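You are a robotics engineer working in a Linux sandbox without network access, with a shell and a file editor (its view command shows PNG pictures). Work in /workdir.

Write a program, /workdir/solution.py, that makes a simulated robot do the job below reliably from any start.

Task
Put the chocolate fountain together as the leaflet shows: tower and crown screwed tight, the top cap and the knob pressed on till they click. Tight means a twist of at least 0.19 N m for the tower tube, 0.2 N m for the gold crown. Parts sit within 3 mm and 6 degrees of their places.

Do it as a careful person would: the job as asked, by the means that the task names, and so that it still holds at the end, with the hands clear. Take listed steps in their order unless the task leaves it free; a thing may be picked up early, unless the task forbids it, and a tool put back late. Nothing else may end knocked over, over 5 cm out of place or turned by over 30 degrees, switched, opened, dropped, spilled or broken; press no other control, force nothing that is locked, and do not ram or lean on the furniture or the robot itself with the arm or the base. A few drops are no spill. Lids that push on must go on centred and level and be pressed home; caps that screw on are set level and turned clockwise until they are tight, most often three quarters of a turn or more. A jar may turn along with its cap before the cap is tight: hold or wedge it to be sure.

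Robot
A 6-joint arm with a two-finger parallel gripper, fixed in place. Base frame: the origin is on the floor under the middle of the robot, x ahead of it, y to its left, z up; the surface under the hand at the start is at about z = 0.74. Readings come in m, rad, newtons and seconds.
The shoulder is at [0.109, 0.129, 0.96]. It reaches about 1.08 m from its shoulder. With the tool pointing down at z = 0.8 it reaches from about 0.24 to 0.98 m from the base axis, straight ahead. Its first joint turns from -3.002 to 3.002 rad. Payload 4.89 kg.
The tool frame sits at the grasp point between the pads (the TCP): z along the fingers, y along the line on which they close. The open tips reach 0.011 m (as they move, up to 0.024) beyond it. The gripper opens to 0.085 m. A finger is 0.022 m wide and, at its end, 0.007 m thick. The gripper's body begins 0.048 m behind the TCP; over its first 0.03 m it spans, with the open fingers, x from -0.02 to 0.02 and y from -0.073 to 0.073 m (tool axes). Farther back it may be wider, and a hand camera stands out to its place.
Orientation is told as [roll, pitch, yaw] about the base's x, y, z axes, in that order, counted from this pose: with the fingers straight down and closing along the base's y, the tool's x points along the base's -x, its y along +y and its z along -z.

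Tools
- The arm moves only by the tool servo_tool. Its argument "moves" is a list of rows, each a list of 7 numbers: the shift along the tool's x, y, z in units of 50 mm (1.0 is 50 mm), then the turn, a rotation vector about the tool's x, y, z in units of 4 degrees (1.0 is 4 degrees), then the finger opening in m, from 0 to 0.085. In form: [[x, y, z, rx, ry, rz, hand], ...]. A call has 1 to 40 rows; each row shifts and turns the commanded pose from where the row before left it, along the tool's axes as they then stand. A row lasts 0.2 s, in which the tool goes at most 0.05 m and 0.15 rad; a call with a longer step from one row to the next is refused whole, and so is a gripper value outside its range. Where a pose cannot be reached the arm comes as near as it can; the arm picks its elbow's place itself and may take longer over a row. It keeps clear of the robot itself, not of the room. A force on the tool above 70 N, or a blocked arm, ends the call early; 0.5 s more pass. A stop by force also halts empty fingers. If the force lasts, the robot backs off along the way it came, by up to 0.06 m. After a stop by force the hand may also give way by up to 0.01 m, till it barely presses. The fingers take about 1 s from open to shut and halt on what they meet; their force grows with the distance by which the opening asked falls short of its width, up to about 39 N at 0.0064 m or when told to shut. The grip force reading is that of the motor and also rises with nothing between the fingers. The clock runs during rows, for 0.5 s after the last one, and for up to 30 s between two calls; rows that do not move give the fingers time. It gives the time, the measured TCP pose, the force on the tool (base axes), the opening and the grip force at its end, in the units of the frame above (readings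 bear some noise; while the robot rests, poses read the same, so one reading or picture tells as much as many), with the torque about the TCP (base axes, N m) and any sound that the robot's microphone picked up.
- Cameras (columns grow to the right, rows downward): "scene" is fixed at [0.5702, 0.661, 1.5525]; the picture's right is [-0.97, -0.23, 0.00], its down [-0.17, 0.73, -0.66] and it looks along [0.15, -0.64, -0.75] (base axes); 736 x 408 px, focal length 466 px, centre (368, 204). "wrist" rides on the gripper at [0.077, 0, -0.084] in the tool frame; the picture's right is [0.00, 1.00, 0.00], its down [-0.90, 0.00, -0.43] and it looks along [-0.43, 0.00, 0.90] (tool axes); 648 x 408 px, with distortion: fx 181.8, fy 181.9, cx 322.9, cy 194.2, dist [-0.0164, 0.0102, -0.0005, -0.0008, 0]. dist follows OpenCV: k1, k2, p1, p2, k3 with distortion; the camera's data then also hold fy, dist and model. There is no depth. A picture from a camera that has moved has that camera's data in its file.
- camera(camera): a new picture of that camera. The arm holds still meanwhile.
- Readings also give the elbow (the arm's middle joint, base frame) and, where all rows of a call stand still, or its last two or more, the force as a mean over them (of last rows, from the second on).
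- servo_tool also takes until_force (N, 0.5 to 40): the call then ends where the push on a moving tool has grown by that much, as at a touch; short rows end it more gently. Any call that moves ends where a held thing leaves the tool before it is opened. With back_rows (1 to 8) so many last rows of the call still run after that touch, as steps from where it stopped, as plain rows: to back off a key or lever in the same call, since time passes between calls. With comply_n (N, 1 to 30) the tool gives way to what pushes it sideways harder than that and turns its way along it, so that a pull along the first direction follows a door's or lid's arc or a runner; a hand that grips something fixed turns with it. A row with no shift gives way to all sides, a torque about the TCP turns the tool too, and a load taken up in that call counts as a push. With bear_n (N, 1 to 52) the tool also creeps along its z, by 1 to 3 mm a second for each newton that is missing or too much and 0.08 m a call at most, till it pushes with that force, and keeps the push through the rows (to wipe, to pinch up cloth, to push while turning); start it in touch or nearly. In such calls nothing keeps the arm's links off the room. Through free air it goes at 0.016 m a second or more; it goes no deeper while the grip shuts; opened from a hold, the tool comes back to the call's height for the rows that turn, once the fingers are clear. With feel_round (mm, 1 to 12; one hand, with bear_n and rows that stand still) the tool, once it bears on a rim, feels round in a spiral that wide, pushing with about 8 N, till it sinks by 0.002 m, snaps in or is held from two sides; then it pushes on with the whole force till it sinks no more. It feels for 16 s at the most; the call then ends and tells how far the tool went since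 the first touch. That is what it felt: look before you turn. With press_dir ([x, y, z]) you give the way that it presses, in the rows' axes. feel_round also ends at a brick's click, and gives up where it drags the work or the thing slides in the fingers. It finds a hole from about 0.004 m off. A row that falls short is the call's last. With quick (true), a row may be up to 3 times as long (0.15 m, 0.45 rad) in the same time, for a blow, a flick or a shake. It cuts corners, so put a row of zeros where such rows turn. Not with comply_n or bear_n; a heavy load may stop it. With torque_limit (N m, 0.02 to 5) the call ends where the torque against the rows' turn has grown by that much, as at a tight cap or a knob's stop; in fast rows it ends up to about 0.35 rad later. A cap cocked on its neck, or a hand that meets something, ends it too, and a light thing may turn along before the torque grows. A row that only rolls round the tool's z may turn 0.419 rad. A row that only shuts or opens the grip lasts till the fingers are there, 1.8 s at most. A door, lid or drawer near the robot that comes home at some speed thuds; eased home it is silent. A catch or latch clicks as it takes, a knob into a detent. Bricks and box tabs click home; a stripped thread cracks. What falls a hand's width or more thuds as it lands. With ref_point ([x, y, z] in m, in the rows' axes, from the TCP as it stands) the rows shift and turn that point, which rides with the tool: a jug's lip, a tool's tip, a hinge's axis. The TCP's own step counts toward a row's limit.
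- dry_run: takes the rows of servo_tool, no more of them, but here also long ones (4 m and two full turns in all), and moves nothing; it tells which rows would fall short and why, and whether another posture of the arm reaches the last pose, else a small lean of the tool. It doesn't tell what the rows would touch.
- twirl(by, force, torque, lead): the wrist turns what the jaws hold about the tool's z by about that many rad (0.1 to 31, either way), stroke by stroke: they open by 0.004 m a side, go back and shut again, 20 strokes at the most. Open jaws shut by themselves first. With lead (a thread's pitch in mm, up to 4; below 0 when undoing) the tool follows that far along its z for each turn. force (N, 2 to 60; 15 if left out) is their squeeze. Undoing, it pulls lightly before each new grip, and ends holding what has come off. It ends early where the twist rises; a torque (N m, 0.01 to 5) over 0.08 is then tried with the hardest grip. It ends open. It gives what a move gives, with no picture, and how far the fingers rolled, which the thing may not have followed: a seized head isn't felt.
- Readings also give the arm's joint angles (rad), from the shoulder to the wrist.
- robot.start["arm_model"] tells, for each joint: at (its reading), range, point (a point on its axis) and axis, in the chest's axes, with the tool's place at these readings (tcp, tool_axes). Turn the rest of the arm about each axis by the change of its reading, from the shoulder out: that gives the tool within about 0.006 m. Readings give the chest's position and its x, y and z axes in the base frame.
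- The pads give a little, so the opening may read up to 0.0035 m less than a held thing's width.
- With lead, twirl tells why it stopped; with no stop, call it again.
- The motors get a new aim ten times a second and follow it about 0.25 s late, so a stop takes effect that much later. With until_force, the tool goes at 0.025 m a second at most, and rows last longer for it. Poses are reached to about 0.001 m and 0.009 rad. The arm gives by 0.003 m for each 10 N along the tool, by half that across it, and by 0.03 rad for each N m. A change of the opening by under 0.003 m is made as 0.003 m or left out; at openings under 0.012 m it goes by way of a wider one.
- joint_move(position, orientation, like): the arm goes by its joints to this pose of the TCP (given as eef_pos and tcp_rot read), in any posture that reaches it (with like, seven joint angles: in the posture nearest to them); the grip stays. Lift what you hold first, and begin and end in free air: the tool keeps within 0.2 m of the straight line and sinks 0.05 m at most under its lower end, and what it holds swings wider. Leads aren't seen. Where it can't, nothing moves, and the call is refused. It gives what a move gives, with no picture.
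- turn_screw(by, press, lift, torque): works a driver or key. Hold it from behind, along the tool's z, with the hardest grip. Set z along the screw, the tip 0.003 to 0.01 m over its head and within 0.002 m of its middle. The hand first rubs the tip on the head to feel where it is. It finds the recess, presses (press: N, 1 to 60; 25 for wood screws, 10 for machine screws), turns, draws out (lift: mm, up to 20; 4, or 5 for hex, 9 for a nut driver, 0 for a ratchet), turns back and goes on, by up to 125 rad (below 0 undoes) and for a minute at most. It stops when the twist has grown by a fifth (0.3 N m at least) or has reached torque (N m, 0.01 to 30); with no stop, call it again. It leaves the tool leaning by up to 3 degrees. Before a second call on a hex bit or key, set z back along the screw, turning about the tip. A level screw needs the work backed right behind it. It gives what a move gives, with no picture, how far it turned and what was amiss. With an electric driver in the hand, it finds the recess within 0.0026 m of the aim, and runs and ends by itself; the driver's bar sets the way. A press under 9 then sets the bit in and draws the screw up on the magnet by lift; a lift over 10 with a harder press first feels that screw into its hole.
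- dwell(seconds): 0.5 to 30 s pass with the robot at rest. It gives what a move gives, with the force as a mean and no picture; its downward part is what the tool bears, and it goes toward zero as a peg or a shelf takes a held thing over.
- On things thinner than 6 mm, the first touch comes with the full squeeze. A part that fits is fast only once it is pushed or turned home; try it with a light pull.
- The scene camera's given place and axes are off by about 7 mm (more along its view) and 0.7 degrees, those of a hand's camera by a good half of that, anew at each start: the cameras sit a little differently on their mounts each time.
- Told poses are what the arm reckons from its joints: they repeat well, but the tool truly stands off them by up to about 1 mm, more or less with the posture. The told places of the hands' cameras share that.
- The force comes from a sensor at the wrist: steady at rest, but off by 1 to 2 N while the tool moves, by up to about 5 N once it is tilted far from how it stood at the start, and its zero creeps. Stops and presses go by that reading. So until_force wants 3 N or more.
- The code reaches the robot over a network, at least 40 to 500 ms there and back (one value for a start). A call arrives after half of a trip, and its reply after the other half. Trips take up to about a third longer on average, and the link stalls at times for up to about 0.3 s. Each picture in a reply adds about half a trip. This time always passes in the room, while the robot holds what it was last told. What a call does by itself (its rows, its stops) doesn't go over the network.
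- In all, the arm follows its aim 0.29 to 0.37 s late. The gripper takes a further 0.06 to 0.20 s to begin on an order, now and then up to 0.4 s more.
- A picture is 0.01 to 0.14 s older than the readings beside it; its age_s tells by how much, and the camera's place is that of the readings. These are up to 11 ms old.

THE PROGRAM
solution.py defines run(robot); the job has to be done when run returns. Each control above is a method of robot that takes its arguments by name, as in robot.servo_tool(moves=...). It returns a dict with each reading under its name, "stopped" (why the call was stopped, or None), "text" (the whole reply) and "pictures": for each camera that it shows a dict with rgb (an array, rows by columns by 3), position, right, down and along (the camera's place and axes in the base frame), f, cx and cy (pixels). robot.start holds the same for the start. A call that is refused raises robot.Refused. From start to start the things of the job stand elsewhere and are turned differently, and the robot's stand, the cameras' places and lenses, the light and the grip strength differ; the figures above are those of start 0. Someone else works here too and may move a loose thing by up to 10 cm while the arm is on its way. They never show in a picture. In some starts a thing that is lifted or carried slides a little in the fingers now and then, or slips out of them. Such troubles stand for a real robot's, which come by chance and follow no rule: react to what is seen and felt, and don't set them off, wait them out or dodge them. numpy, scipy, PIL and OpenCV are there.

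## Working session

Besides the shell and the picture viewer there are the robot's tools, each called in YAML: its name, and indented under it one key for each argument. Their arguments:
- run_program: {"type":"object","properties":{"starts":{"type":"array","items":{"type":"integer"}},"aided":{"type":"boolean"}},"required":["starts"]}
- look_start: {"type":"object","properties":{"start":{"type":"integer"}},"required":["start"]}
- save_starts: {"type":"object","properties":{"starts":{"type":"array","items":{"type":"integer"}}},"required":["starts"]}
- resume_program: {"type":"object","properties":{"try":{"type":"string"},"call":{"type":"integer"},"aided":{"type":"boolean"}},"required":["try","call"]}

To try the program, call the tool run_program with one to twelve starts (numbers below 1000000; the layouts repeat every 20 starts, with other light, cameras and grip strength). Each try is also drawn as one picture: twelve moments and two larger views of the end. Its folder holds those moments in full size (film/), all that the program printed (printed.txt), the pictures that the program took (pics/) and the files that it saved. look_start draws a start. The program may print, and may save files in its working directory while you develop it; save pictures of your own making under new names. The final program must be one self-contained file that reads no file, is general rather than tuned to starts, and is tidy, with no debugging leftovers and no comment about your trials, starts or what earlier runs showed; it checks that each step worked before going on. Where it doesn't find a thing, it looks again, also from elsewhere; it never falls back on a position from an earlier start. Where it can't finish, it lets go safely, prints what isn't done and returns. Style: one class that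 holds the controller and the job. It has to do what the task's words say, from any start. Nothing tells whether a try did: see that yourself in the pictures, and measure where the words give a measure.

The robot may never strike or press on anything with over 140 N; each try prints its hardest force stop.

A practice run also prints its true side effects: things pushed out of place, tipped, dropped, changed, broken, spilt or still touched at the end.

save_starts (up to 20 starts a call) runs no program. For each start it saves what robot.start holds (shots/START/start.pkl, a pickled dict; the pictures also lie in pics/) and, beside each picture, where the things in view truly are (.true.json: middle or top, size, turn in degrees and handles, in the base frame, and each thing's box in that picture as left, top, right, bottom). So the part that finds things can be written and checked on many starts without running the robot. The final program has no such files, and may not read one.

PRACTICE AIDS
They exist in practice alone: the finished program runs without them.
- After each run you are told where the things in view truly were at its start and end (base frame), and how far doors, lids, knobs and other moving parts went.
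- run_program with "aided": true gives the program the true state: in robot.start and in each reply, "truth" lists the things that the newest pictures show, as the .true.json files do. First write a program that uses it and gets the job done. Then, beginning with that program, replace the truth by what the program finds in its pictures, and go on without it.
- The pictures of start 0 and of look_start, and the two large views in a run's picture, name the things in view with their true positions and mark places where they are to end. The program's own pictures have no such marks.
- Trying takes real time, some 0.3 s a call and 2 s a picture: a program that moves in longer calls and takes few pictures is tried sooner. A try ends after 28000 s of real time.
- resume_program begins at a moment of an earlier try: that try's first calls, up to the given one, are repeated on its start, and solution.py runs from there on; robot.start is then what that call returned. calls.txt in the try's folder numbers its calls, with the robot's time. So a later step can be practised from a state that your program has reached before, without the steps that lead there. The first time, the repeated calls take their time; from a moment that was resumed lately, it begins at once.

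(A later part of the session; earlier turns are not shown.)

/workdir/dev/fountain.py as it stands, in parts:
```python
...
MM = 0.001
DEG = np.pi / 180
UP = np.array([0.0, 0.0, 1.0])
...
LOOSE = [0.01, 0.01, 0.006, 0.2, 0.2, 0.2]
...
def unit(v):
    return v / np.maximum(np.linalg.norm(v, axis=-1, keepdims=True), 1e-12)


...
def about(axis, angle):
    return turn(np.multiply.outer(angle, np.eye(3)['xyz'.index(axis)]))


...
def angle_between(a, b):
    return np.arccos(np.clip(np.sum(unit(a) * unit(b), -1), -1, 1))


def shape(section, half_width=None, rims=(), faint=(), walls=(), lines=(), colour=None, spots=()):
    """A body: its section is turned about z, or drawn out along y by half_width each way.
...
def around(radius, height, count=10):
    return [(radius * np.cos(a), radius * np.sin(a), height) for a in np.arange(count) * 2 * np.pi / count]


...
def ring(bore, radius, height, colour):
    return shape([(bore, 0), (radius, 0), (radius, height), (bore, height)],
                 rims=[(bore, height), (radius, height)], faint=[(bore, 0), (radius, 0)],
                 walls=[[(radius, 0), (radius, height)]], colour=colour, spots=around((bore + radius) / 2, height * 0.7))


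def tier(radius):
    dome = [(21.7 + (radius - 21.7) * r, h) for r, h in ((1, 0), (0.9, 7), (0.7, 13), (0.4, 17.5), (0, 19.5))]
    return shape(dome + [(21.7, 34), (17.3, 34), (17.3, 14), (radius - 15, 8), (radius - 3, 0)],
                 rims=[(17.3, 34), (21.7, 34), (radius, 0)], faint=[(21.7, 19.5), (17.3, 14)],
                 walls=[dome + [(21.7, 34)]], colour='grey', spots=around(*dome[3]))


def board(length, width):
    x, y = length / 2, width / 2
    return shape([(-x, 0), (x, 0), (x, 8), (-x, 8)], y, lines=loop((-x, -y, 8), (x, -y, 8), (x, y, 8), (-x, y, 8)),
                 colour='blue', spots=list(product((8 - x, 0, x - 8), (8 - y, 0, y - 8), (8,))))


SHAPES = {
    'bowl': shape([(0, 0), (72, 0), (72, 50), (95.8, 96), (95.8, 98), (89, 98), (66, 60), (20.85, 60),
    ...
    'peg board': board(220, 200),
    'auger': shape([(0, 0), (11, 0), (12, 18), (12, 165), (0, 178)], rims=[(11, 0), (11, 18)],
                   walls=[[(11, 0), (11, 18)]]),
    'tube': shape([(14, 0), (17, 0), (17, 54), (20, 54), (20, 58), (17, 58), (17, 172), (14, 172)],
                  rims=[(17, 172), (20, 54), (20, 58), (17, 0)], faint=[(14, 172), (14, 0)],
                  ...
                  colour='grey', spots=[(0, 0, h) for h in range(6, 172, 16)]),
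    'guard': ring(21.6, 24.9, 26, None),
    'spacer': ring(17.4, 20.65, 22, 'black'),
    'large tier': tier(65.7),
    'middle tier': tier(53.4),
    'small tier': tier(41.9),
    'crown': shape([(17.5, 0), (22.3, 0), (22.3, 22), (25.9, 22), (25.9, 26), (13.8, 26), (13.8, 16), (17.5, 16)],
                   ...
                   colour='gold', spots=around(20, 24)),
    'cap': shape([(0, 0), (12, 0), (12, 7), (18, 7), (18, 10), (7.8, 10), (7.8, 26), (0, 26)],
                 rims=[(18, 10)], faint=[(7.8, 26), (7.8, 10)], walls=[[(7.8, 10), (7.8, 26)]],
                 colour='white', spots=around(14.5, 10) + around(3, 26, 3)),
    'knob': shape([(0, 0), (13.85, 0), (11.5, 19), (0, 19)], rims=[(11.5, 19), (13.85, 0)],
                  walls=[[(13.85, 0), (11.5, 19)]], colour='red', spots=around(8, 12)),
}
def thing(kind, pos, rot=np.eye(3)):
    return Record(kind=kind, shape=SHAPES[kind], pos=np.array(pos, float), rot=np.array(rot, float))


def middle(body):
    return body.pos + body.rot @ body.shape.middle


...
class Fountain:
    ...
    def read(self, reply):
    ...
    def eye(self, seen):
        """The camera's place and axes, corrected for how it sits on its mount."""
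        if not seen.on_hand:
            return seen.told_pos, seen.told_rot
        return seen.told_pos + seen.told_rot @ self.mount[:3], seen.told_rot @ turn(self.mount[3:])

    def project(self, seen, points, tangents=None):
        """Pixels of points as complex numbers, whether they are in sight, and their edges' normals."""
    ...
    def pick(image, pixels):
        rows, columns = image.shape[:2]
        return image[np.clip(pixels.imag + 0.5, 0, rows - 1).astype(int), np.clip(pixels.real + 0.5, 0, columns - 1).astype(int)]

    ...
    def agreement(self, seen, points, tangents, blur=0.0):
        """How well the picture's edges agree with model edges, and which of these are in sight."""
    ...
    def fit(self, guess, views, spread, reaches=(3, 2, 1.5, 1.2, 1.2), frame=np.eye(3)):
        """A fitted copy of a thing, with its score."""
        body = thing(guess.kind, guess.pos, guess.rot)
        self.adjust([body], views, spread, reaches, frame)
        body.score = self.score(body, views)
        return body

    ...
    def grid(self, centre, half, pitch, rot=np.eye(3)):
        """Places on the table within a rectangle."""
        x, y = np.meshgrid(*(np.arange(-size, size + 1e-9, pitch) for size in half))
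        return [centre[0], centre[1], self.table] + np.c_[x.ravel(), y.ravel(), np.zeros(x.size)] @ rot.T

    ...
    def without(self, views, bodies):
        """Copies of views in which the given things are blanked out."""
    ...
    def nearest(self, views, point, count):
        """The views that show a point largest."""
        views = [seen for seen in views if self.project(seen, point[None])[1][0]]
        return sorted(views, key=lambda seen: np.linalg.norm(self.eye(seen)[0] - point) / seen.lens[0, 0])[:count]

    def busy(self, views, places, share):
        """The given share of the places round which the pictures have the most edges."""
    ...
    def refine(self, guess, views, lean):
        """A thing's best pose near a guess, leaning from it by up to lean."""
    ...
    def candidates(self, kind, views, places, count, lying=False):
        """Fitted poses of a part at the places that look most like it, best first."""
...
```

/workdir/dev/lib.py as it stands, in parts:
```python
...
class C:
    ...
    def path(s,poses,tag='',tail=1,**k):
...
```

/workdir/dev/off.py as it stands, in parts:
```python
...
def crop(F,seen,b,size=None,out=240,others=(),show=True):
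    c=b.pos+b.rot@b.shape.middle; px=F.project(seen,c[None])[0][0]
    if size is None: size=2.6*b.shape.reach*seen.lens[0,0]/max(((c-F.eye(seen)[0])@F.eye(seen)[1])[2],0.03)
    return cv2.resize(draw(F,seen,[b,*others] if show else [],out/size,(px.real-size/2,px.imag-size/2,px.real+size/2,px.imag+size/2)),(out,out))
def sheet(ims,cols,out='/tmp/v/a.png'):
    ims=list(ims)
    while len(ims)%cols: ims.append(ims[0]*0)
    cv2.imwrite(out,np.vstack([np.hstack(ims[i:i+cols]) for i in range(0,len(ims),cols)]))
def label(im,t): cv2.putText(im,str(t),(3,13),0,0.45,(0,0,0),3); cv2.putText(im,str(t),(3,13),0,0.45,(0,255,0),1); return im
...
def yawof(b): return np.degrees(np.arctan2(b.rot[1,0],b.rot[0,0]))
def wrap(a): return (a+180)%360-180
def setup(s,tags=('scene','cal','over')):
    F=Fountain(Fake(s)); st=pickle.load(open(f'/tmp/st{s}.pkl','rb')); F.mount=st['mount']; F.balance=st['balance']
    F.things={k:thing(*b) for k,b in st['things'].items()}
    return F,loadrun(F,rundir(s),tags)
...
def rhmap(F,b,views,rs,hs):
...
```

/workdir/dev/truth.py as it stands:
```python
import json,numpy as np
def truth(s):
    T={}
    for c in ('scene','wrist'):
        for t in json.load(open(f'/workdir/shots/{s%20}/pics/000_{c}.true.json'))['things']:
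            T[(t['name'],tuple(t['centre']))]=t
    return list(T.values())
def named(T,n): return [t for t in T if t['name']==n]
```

```bash
cd /workdir && python3 - <<'E'
import re
p='dev/fountain.py'; s=open(p).read()
a=s.index("def tier(radius):"); b=s.index("def board(")
s=s[:a]+'''def tier(radius):
    dome = [(21.7 + (radius - 21.7) * r, h) for r, h in ((1, 1.3), (0.9, 8), (0.66, 15.5), (0.35, 20), (0, 22))]
    return shape(dome + [(21.7, 34), (17.25, 34), (17.25, 14), (19, 11), (radius - 15, 8), (radius - 3, 0), (radius, 0)],
                 rims=[(17.25, 34), (21.7, 34), (radius, 1.3)], faint=[(21.7, 22), (19, 11)],
                 walls=[dome + [(21.7, 34)]], colour='grey', spots=around(*dome[3]))


'''+s[b:]
s=s.replace("ring(21.6, 24.9, 26, None)","ring(21.7, 25.1, 26, None)").replace("ring(17.4, 20.65, 22, 'black')","ring(17.45, 20.7, 22, 'black')")
s=s.replace("tier(65.7)","tier(65.75)").replace("tier(53.4)","tier(53.8)").replace("tier(41.9)","tier(42.1)")
s=s.replace("""shape([(0, 0), (13.85, 0), (11.5, 19), (0, 19)], rims=[(11.5, 19), (13.85, 0)],
                  walls=[[(13.85, 0), (11.5, 19)]], colour='red', spots=around(8, 12))""","""shape([(0, 0), (13.8, 0), (13.8, 14.5), (11.5, 18.5), (0, 18.5)], rims=[(11.5, 18.5), (13.8, 0)],
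                  faint=[(13.8, 14.5)], walls=[[(13.8, 0), (13.8, 14.5)]], colour='red', spots=around(8, 12))""")
s=s.replace("""(12, 7), (18, 7), (18, 10), (7.8, 10), (7.8, 26), (0, 26)],
                 rims=[(18, 10)], faint=[(7.8, 26), (7.8, 10)], walls=[[(7.8, 10), (7.8, 26)]],""","""(12, 7), (18.2, 7), (18.2, 9.5), (7.6, 9.5), (7.6, 25.5), (0, 25.5)],
                 rims=[(18.2, 9.2)], faint=[(7.6, 25.3), (10.25, 9.5)], walls=[[(7.6, 10), (7.6, 25)]],""")
open(p,'w').write(s)
E
cat > /tmp/t9.py <<'E'
import sys; sys.path.insert(0,'/workdir/dev')
from off import *
ims=[]
for s in (0,3,6,9):
    F,V=setup(s,('close','over','cal'))
    t=named(truth(s),'auger')[0]; b=thing('auger',[*t['centre'][:2],0.748],about('z',np.radians(t['yaw']+90)))
    W=[v for v in V if v.tag.startswith('close auger')]+sorted([v for v in V if F.project(v,middle(b)[None])[1][0] and not v.tag.startswith('close auger')],key=lambda v:-np.sin(angle_between(F.eye(v)[0]-middle(b),UP))/np.linalg.norm(F.eye(v)[0]-middle(b)))[:2]
    for v in W: ims.append(label(crop(F,v,b,out=380,show=False),'%d %s'%(s,v.tag[:9])))
sheet(ims,4)
E
python3 /tmp/t9.py
```

```text
(no output)
```

View /tmp/v/a.png

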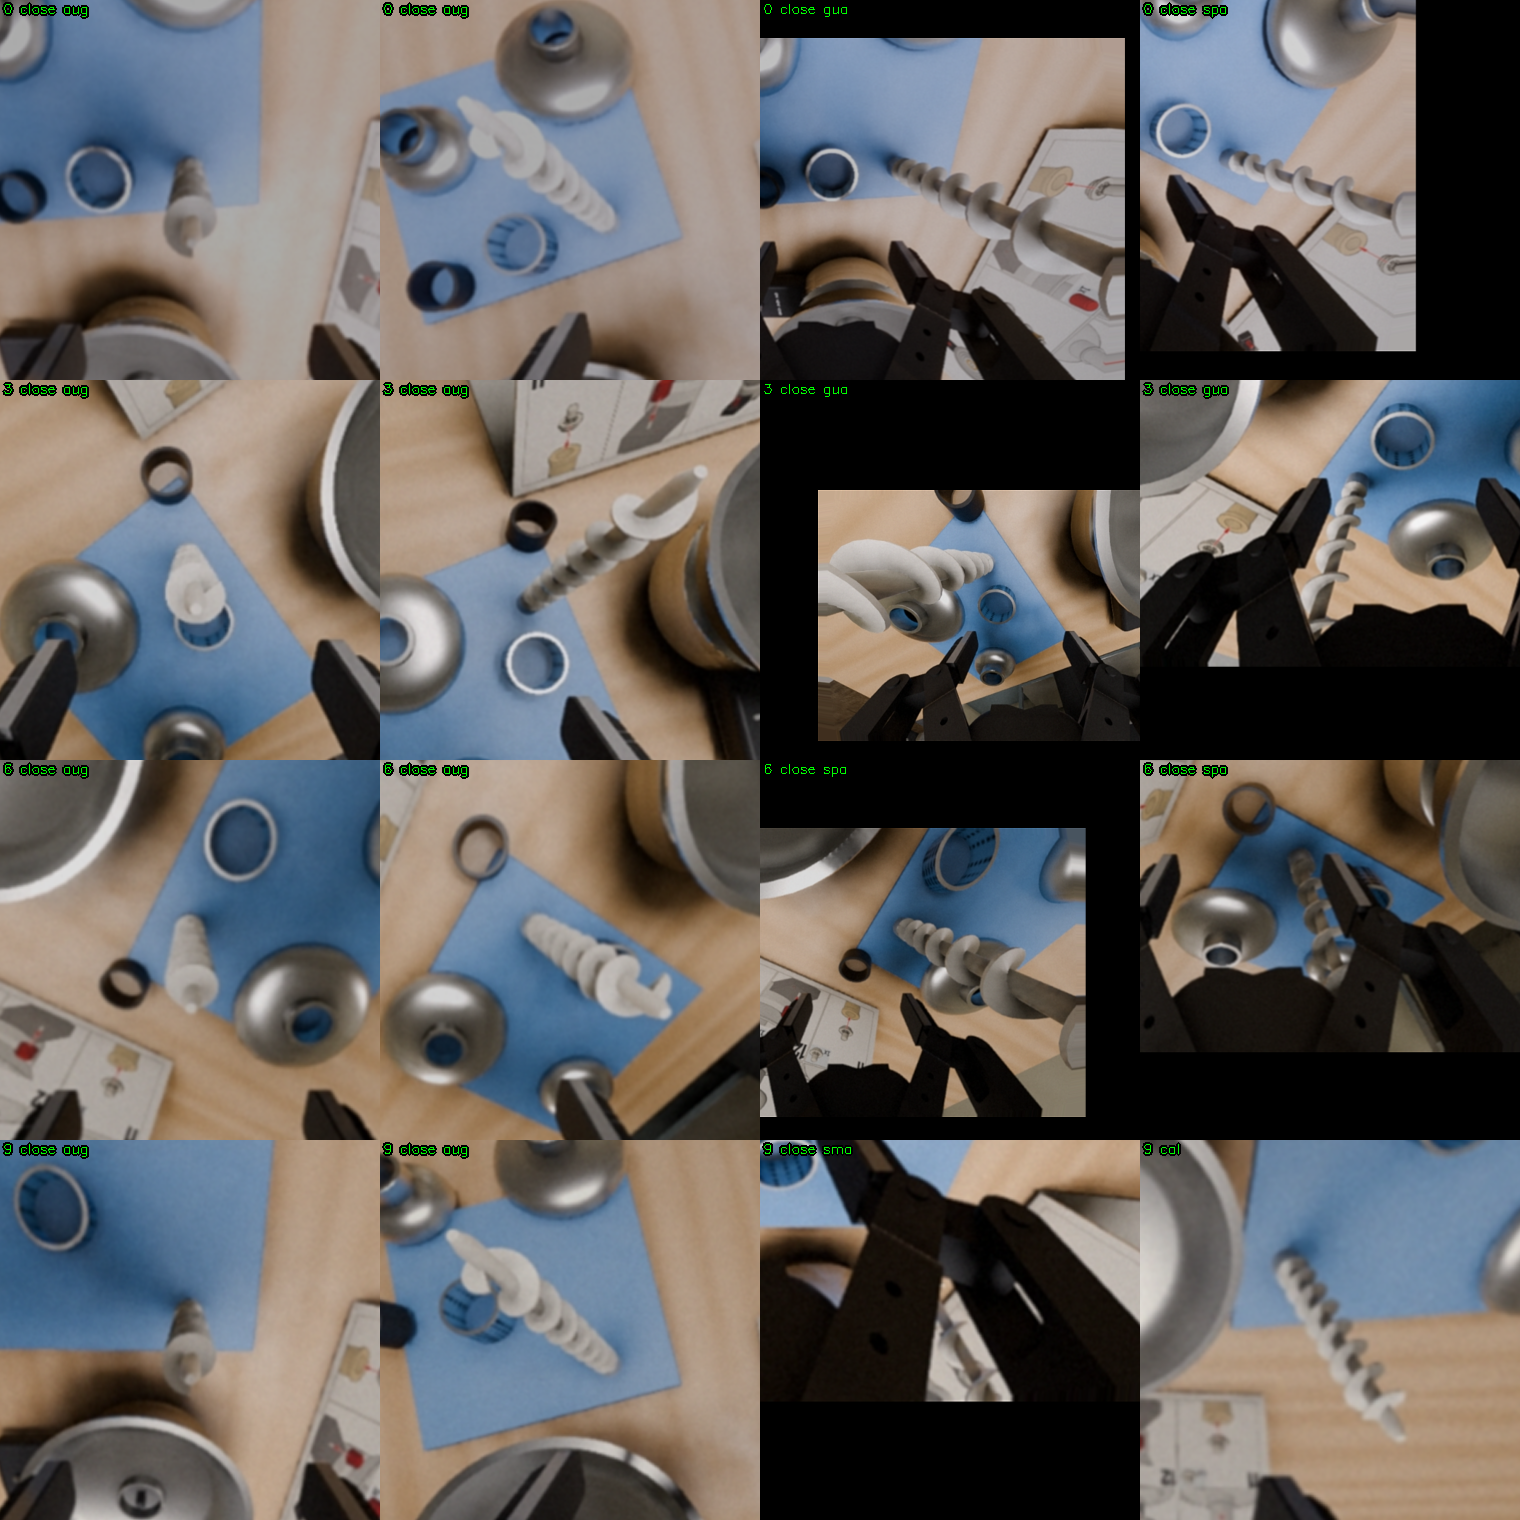

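```bash
cd /workdir && cat > /tmp/t10.py <<'E'
import sys; sys.path.insert(0,'/workdir/dev')
from off import *
hs=np.arange(0,185,0.5); az=np.arange(0,360,4)*DEG; rs=np.arange(0,16,0.25)
M=0; S=0
for s in range(0,20):
    F,V=setup(s,('close','over','cal'))
    t=named(truth(s),'auger')[0]; B=F.things['tier board']; b=thing('auger',[*t['centre'][:2],0.748],about('z',np.radians(t['yaw']+90)))
    b.pos=B.pos+B.rot@[0.06,-0.075,0]; b.pos[2]=0.748+F.things['bowl'].pos[2]-0.74
    W=[v for v in V if F.project(v,middle(b)[None])[1][0] and np.linalg.norm(F.eye(v)[0]-middle(b))<0.3]
    H,A=np.meshgrid(hs,az,indexing='ij')
    P=np.stack([12*np.cos(A),12*np.sin(A),H],-1)*MM@b.rot.T+b.pos; T=np.stack([-np.sin(A),np.cos(A),0*A],-1)@b.rot.T
    for v in W:
        px,vis=F.project(v,P); side=np.sum((P-b.pos)[...,:2]*unit((F.eye(v)[0]-b.pos)[:2]),-1)>-0.004
        M=M+np.abs(F.pick(v.edges,px))*vis*side
        H2,R2=np.meshgrid(hs,rs,indexing='ij'); sd=unit(np.cross(UP,F.eye(v)[0]-b.pos))
        if angle_between(F.eye(v)[0]-middle(b),UP)>0.6:
          for w in (-1,1):
            Q=b.pos+H2[...,None]*MM*UP+w*R2[...,None]*MM*sd
            S=S+F.agreement(v,Q,UP+0*Q)[0]
def col(m): return cv2.resize(cv2.applyColorMap((np.clip((m-m.min())/(m.max()-m.min()),0,1)*255).astype('u1'),cv2.COLORMAP_TURBO)[::-1],None,fx=4,fy=2)
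cv2.imwrite('/tmp/v/a.png',np.hstack([col(M),col(S)]))
H,A=np.meshgrid(hs,az,indexing='ij'); ok=(H>30)&(H<155)
best=max(((np.abs(z:=(M*ok*np.exp(1j*(A-2*np.pi*H/p))).sum()),p,np.degrees(np.angle(z))) for p in np.r_[np.arange(-40,-10,0.05),np.arange(10,40,0.05)]))
print(best)
for lo,hi in ((2,16),(25,160),(168,176)): print(lo,hi,rs[S[(hs>lo)&(hs<hi)].sum(0).argmax()])
E
python3 /tmp/t10.py
```

```text
(np.float64(59780.09546018505), np.float64(20.55000000000015), np.float64(-54.48287137590477))
2 16 11.75
25 160 11.5
168 176 3.5
```

View /tmp/v/a.png

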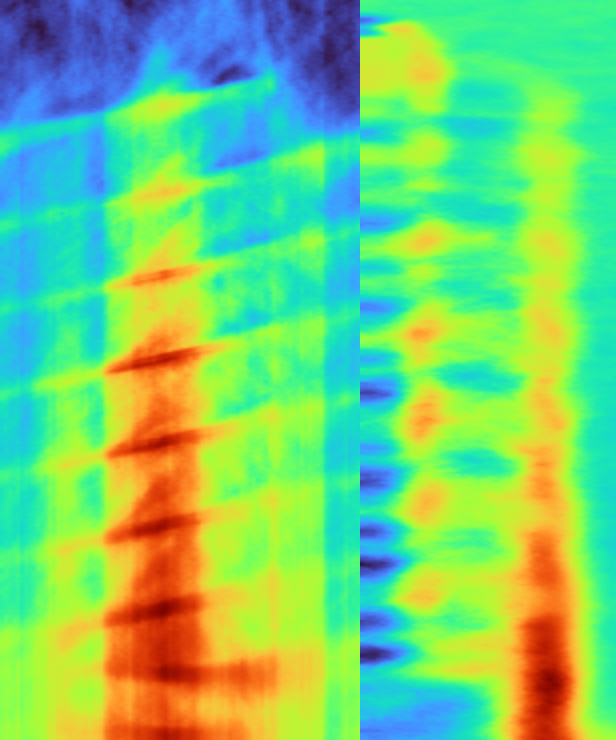

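```bash
cd /workdir && python3 - <<'E'
p='dev/fountain.py'; s=open(p).read()
a=s.index("    'auger': shape("); b=s.index("    'tube': shape(")
s=s[:a]+"""    'auger': shape([(0, 0), (11.8, 0), (11.8, 165), (4, 166), (3, 178), (0, 178)], rims=[(11.7, 0), (11.7, 16.5)],
                   lines=list(zip(FLIGHT, FLIGHT[1:])), walls=[[(11.7, 0), (11.7, 16.5)], [(3.8, 166), (3.4, 176)]],
                   colour='grey', spots=[(0, 0, h) for h in range(8, 170, 16)]),
"""+s[b:]
s=s.replace("SHAPES = {","FLIGHT = [(12 * np.sin(2 * np.pi * t), -12 * np.cos(2 * np.pi * t), 17.7 + 21 * t) for t in np.linspace(0, 7, 71)]\nSHAPES = {")
open(p,'w').write(s)
E
cat > /tmp/t11.py <<'E'
import sys; sys.path.insert(0,'/workdir/dev')
from off import *
ims=[]
for s in map(int,sys.argv[1:]):
    F,V=setup(s,('cal','over','close')); t=time.time(); c=F.things['control box']
    W=F.without([v for v in V if v.tag in('cal','over')],[F.things[k] for k in ('bowl','leaflet','control box')])
    B=F.things['tier board']; T=named(truth(s),'auger')[0]
    a=F.fit(thing('auger',B.pos+B.rot@[0.06,-0.075,0.008],B.rot),F.nearest(W,B.pos+B.rot@[0.06,-0.075,0.1],6),[0.003,0.003,0.001,0.01,0.01,0.1])
    a2=F.fit(a,[v for v in V if v.tag.startswith('close auger')],[0.003,0.003,0.001,0.01,0.01,0.1])
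    out='aug %.2f %s yaw %.0f | %.2f %s yaw %.0f'%(a.score,np.round((middle(a)-T['centre'])*1e3),wrap(yawof(a)-T['yaw']-90),a2.score,np.round((middle(a2)-T['centre'])*1e3),wrap(yawof(a2)-T['yaw']-90))
    P=F.busy(W,F.grid(c.pos+c.rot@[0.01,0,0],(0.26,0.5),0.008,c.rot),0.3); T=named(truth(s),'tower tube')[0]
    t=time.time(); L=F.candidates('tube',F.nearest(W,F.things['peg board'].pos,6),P,4,True); t1=time.time()
    B=F.things['peg board']; U=F.refine(thing('tube',B.pos+B.rot@[0.06,0.063,0.008]),W,0.02)
    out+=' tube tilt %d yaw %d'%(T['tilt'],T['yaw'])+' up %.2f %.0f'%(U.score,np.linalg.norm(middle(U)-T['centre'])*1e3)+' lying '+', '.join('%.2f %.0f %.0f %.0f'%(b.score,np.linalg.norm(middle(b)-T['centre'])*1e3,np.degrees(angle_between(b.rot[:,2],UP)),np.degrees(np.arctan2(b.rot[1,2],b.rot[0,2]))) for b in L)
    print(s,out,round(t1-t),flush=True)
    b=max(L+[U],key=lambda b:b.score)
    ims+=[label(crop(F,v,b,out=300,show=i),s) for v in [v for v in V if v.tag.startswith('close tube')][-1:] for i in (0,1)]
sheet(ims,5 if 0 else 4,'/tmp/v/t%s.png'%sys.argv[1])
E
(python3 /tmp/t11.py 0 1 2 3 4 5 6 7 8 9 > /tmp/o1.txt 2>&1 &  python3 /tmp/t11.py 10 11 12 13 14 15 16 17 18 19 > /tmp/o2.txt 2>&1; wait); cat /tmp/o1.txt /tmp/o2.txt
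```

```text
0 aug 0.49 [-0. -0.  0.] yaw 2 | 0.46 [-0. -0.  0.] yaw 6 tube tilt 96 yaw 56 up 0.04 85 lying 0.37 3 92 58, 0.26 6 86 -123, 0.20 373 98 95, 0.13 459 92 172 4
1 aug 0.59 [-0. -0. -1.] yaw 3 | 0.63 [-0. -0. -1.] yaw 4 tube tilt 0 yaw -135 up 0.30 0 lying 0.19 401 92 -136, 0.16 411 89 -135, 0.15 365 90 45, 0.15 470 94 102 4
2 aug 0.54 [ 0. -1.  0.] yaw -0 | 0.31 [ 0. -1. -0.] yaw 2 tube tilt 95 yaw 89 up 0.03 87 lying 0.36 1 95 91, 0.20 506 93 91, 0.19 518 88 -88, 0.19 503 90 -90 4
3 aug 0.57 [ 0. -0. -1.] yaw 1 | 0.50 [ 0. -0. -1.] yaw 1 tube tilt 0 yaw -90 up 0.27 1 lying 0.20 452 84 -7, 0.16 436 92 -9, 0.16 407 81 132, 0.13 432 93 -178 4
4 aug 0.56 [ 0. -0. -1.] yaw -0 | 0.64 [ 0.  1. -2.] yaw -1 tube tilt 86 yaw -69 up 0.03 97 lying 0.36 5 89 -169, 0.21 463 90 -135, 0.17 472 90 45, 0.16 516 90 45 4
5 aug 0.64 [-0. -0.  0.] yaw 1 | 0.68 [ 0. -0. -0.] yaw 2 tube tilt 0 yaw -135 up 0.29 1 lying 0.24 476 89 -56, 0.24 519 92 -62, 0.23 502 91 -62, 0.22 503 90 -50 4
6 aug 0.55 [-0. -0. -1.] yaw 1 | 0.55 [ 0. -0. -0.] yaw -1 tube tilt 92 yaw -113 up 0.03 170 lying 0.47 1 93 -113, 0.35 2 87 67, 0.25 53 83 67, 0.23 9 93 -113 4
7 aug 0.56 [ 0.  0. -0.] yaw 1 | 0.42 [0. 0. 0.] yaw 4 tube tilt 92 yaw 40 up 0.02 99 lying 0.42 1 91 130, 0.19 51 88 -67, 0.18 78 91 130, 0.14 9 90 -61 4
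8 aug 0.60 [ 0.  0. -1.] yaw -2 | 0.57 [ 0.  1. -0.] yaw -5 tube tilt 92 yaw -53 up 0.02 122 lying 0.54 2 92 -144, 0.41 15 84 -146, 0.32 17 83 -146, 0.26 16 97 34 3
9 aug 0.56 [-1.  0. -1.] yaw 0 | 0.48 [-1.  0. -1.] yaw -1 tube tilt 92 yaw -123 up 0.03 80 lying 0.45 3 91 -123, 0.24 366 96 49, 0.23 356 90 45, 0.22 53 84 59 3
10 aug 0.53 [ 0. -0. -0.] yaw -0 | 0.47 [ 0. -0.  0.] yaw 3 tube tilt 0 yaw -45 up 0.35 2 lying 0.22 598 91 -46, 0.22 585 92 -46, 0.22 594 87 133, 0.21 584 87 133 4
11 aug 0.58 [ 0.  1. -0.] yaw -1 | 0.52 [-0.  1. -1.] yaw -3 tube tilt 92 yaw 2 up 0.03 132 lying 0.50 1 92 97, 0.20 4 90 -74, 0.16 52 86 76, 0.00 14 90 84 4
12 aug 0.60 [ 1. -0. -0.] yaw -1 | 0.39 [ 1. -0. -0.] yaw 2 tube tilt 0 yaw -91 up 0.28 1 lying 0.16 546 87 -8, 0.13 517 92 159, 0.13 509 89 162, 0.13 550 90 162 4
13 aug 0.55 [-1. -1. -0.] yaw 2 | 0.58 [-2. -0. -0.] yaw 3 tube tilt 0 yaw -135 up 0.26 2 lying 0.19 491 88 -56, 0.18 575 87 75, 0.13 472 89 128, 0.07 121 87 -9 3
14 aug 0.57 [-1. -0. -1.] yaw -1 | 0.26 [-1. -1. -1.] yaw -1 tube tilt 96 yaw 152 up 0.02 208 lying 0.49 1 96 152, 0.40 1 84 -28, 0.20 10 90 -25, 0.16 27 82 -26 4
15 aug 0.59 [ 0. -0. -1.] yaw -0 | 0.45 [-0. -0. -1.] yaw 1 tube tilt 96 yaw -116 up 0.01 95 lying 0.47 2 97 -124, 0.38 2 82 55, 0.34 53 79 55, 0.18 446 91 -56 3
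16 aug 0.57 [ 0.  0. -0.] yaw -0 | 0.37 [ 0. -0.  0.] yaw -3 tube tilt 90 yaw 109 up 0.03 166 lying 0.52 1 91 -59, 0.27 269 91 -90, 0.26 387 85 -87, 0.25 258 83 -86 4
17 aug 0.51 [ 1. -0. -1.] yaw 3 | 0.50 [ 1.  0. -1.] yaw 5 tube tilt 90 yaw -82 up 0.02 82 lying 0.45 2 90 123, 0.22 56 83 -59, 0.19 30 88 122, 0.18 10 92 137 4
18 aug 0.58 [ 0.  0. -0.] yaw 3 | 0.53 [ 0.  0. -0.] yaw 3 tube tilt 92 yaw -15 up 0.02 123 lying 0.37 2 92 -105, 0.32 2 87 75, 0.30 54 87 75, 0.25 392 87 -158 3
19 aug 0.54 [ 1. -1. -0.] yaw -1 | 0.47 [ 1. -1.  0.] yaw 1 tube tilt 90 yaw -32 up 0.01 93 lying 0.41 0 90 112, 0.22 13 85 111, 0.22 56 90 -68, 0.12 63 98 -60 3
```

```bash
cd /workdir && python3 -c "
import cv2,numpy as np
a=cv2.imread('/tmp/v/t0.png'); b=cv2.imread('/tmp/v/t10.png'); cv2.imwrite('/tmp/v/a.png',cv2.resize(np.hstack([a,b]),None,fx=0.8,fy=0.8,interpolation=cv2.INTER_AREA))"
```

```text
(no output)
```

View /tmp/v/a.png

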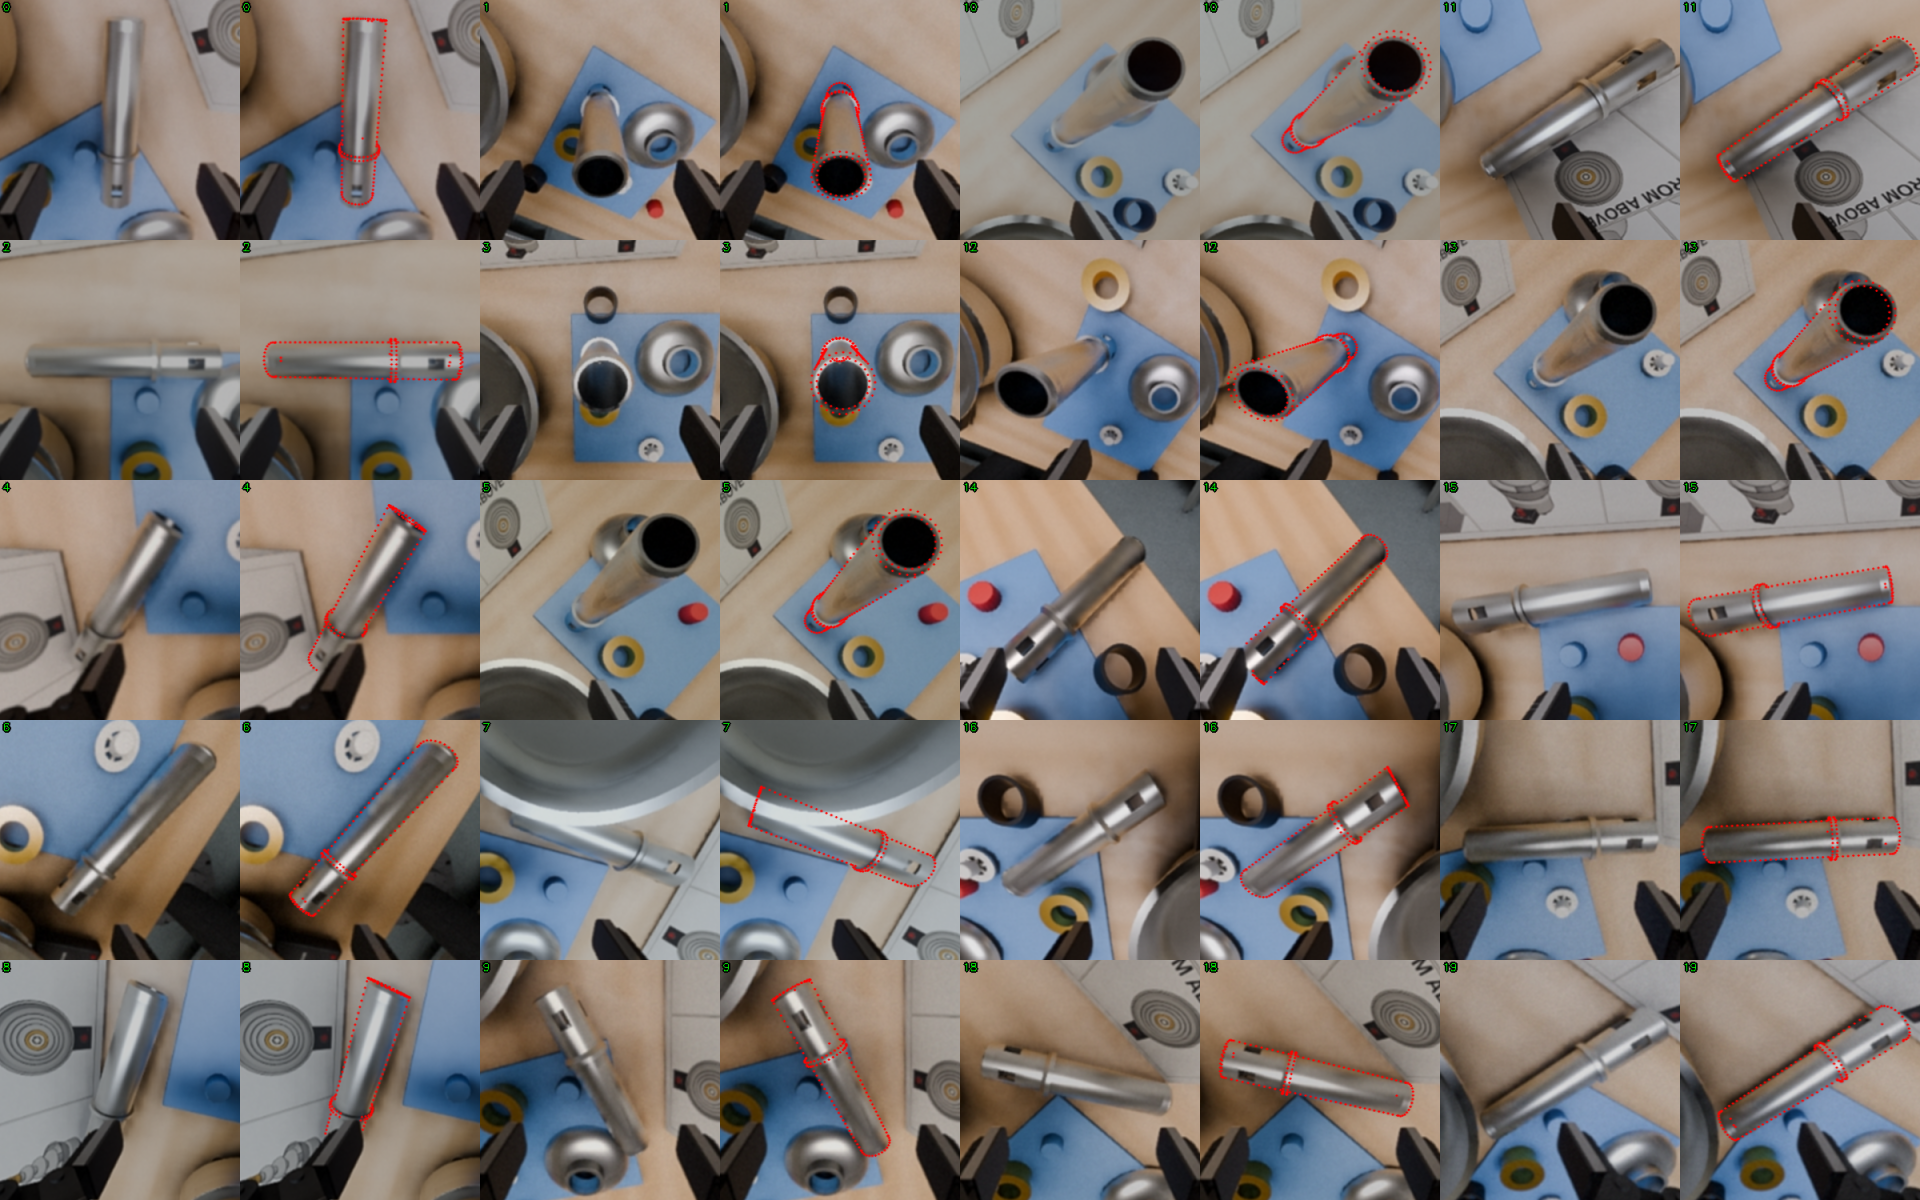

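```bash
cd /workdir && cat > /tmp/t12.py <<'E'
import sys; sys.path.insert(0,'/workdir/dev')
from off import *
rs=np.arange(8,24,0.25); hs=np.arange(-4,180,0.5); M=0; S=0; ML=0
for s in range(20):
    F,V=setup(s,('cal','over','close')); T=named(truth(s),'tower tube')[0]; C=[v for v in V if v.tag.startswith('close tube')]
    if T['tilt']<5:
        b=F.fit(thing('tube',[*T['centre'][:2],0.748+F.things['bowl'].pos[2]-0.74]),C,[0.002,0.002,1e-5,1e-5,1e-5,1e-5],(4,3,2)); 
        b=thing('tube',[*T['centre'][:2],0.748+F.things['bowl'].pos[2]-0.74])
        M=M+rhmap(F,b,F.nearest(V,b.pos+0.17*UP,8),rs,hs)
    else:
        W=F.without([v for v in V if v.tag in('cal','over')],[F.things[k] for k in ('bowl','leaflet','control box')])
        b=F.candidates('tube',C+F.nearest(W,np.array(T['centre']),3),F.grid(T['centre'],(0.003,0.003),0.003),2,True)[0]
        b=F.fit(b,C,LOOSE); ML=ML+rhmap(F,b,C,rs,hs)
        for v in C:
            H2,R2=np.meshgrid(hs,rs,indexing='ij'); ax=b.rot[:,2]; sd=unit(np.cross(ax,F.eye(v)[0]-b.pos))
            for w in (-1,1):
                Q=b.pos+H2[...,None]*MM*ax+w*R2[...,None]*MM*sd
                px,vis,n=F.project(v,Q,ax+0*Q); g=lambda p:cv2.remap(v.rgb,p.real.astype('f4'),p.imag.astype('f4'),cv2.INTER_CUBIC)
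                S=S+np.sqrt(np.linalg.norm(g(px+n/2)-g(px-n/2),axis=2))*vis
def col(m): return cv2.resize(cv2.applyColorMap((np.clip((m-m.min())/(m.max()-m.min()),0,1)*255).astype('u1'),cv2.COLORMAP_TURBO)[::-1],None,fx=4,fy=3)
cv2.imwrite('/tmp/v/a.png',np.hstack([col(M),col(ML),col(S)]))
from scipy.ndimage import maximum_filter
for m in (M,ML):
    pk=np.argwhere((m==maximum_filter(m,(9,7)))&(m>m.min()+0.5*(m.max()-m.min()))); print([(float(rs[p[1]]),float(hs[p[0]]),round(m[tuple(p)]/m.max(),2)) for p in pk.tolist()])
print([(h,float(rs[S[(hs>=h)&(hs<h+2)].sum(0).argmax()])) for h in list(range(0,12,2))+list(range(50,62,2))+[100,130]+list(range(154,174,2))])
E
python3 /tmp/t12.py
```

```text
[(20.75, 58.5, np.float32(0.63)), (16.75, 169.0, np.float32(0.63)), (13.25, 172.0, np.float32(1.0))]
[(8.0, 0.0, np.float32(0.8)), (16.75, 0.5, np.float32(0.94)), (8.0, 9.0, np.float32(0.76)), (17.25, 14.0, np.float32(0.82)), (8.0, 14.5, np.float32(0.79)), (13.5, 14.5, np.float32(0.77)), (14.75, 14.5, np.float32(0.77)), (17.25, 28.0, np.float32(0.76)), (17.0, 50.0, np.float32(0.87)), (8.0, 52.5, np.float32(0.97)), (20.25, 54.0, np.float32(0.96)), (20.5, 58.0, np.float32(0.95)), (16.5, 172.0, np.float32(1.0)), (8.0, 174.5, np.float32(0.96))]
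[(0, 16.75), (2, 16.75), (4, 16.75), (6, 16.75), (8, 16.75), (10, 17.0), (50, 17.5), (52, 20.0), (54, 20.25), (56, 20.5), (58, 17.0), (60, 17.0), (100, 17.0), (130, 17.0), (154, 16.75), (156, 17.0), (158, 17.0), (160, 16.75), (162, 16.75), (164, 16.75), (166, 17.0), (168, 16.75), (170, 16.75), (172, 16.5)]
```

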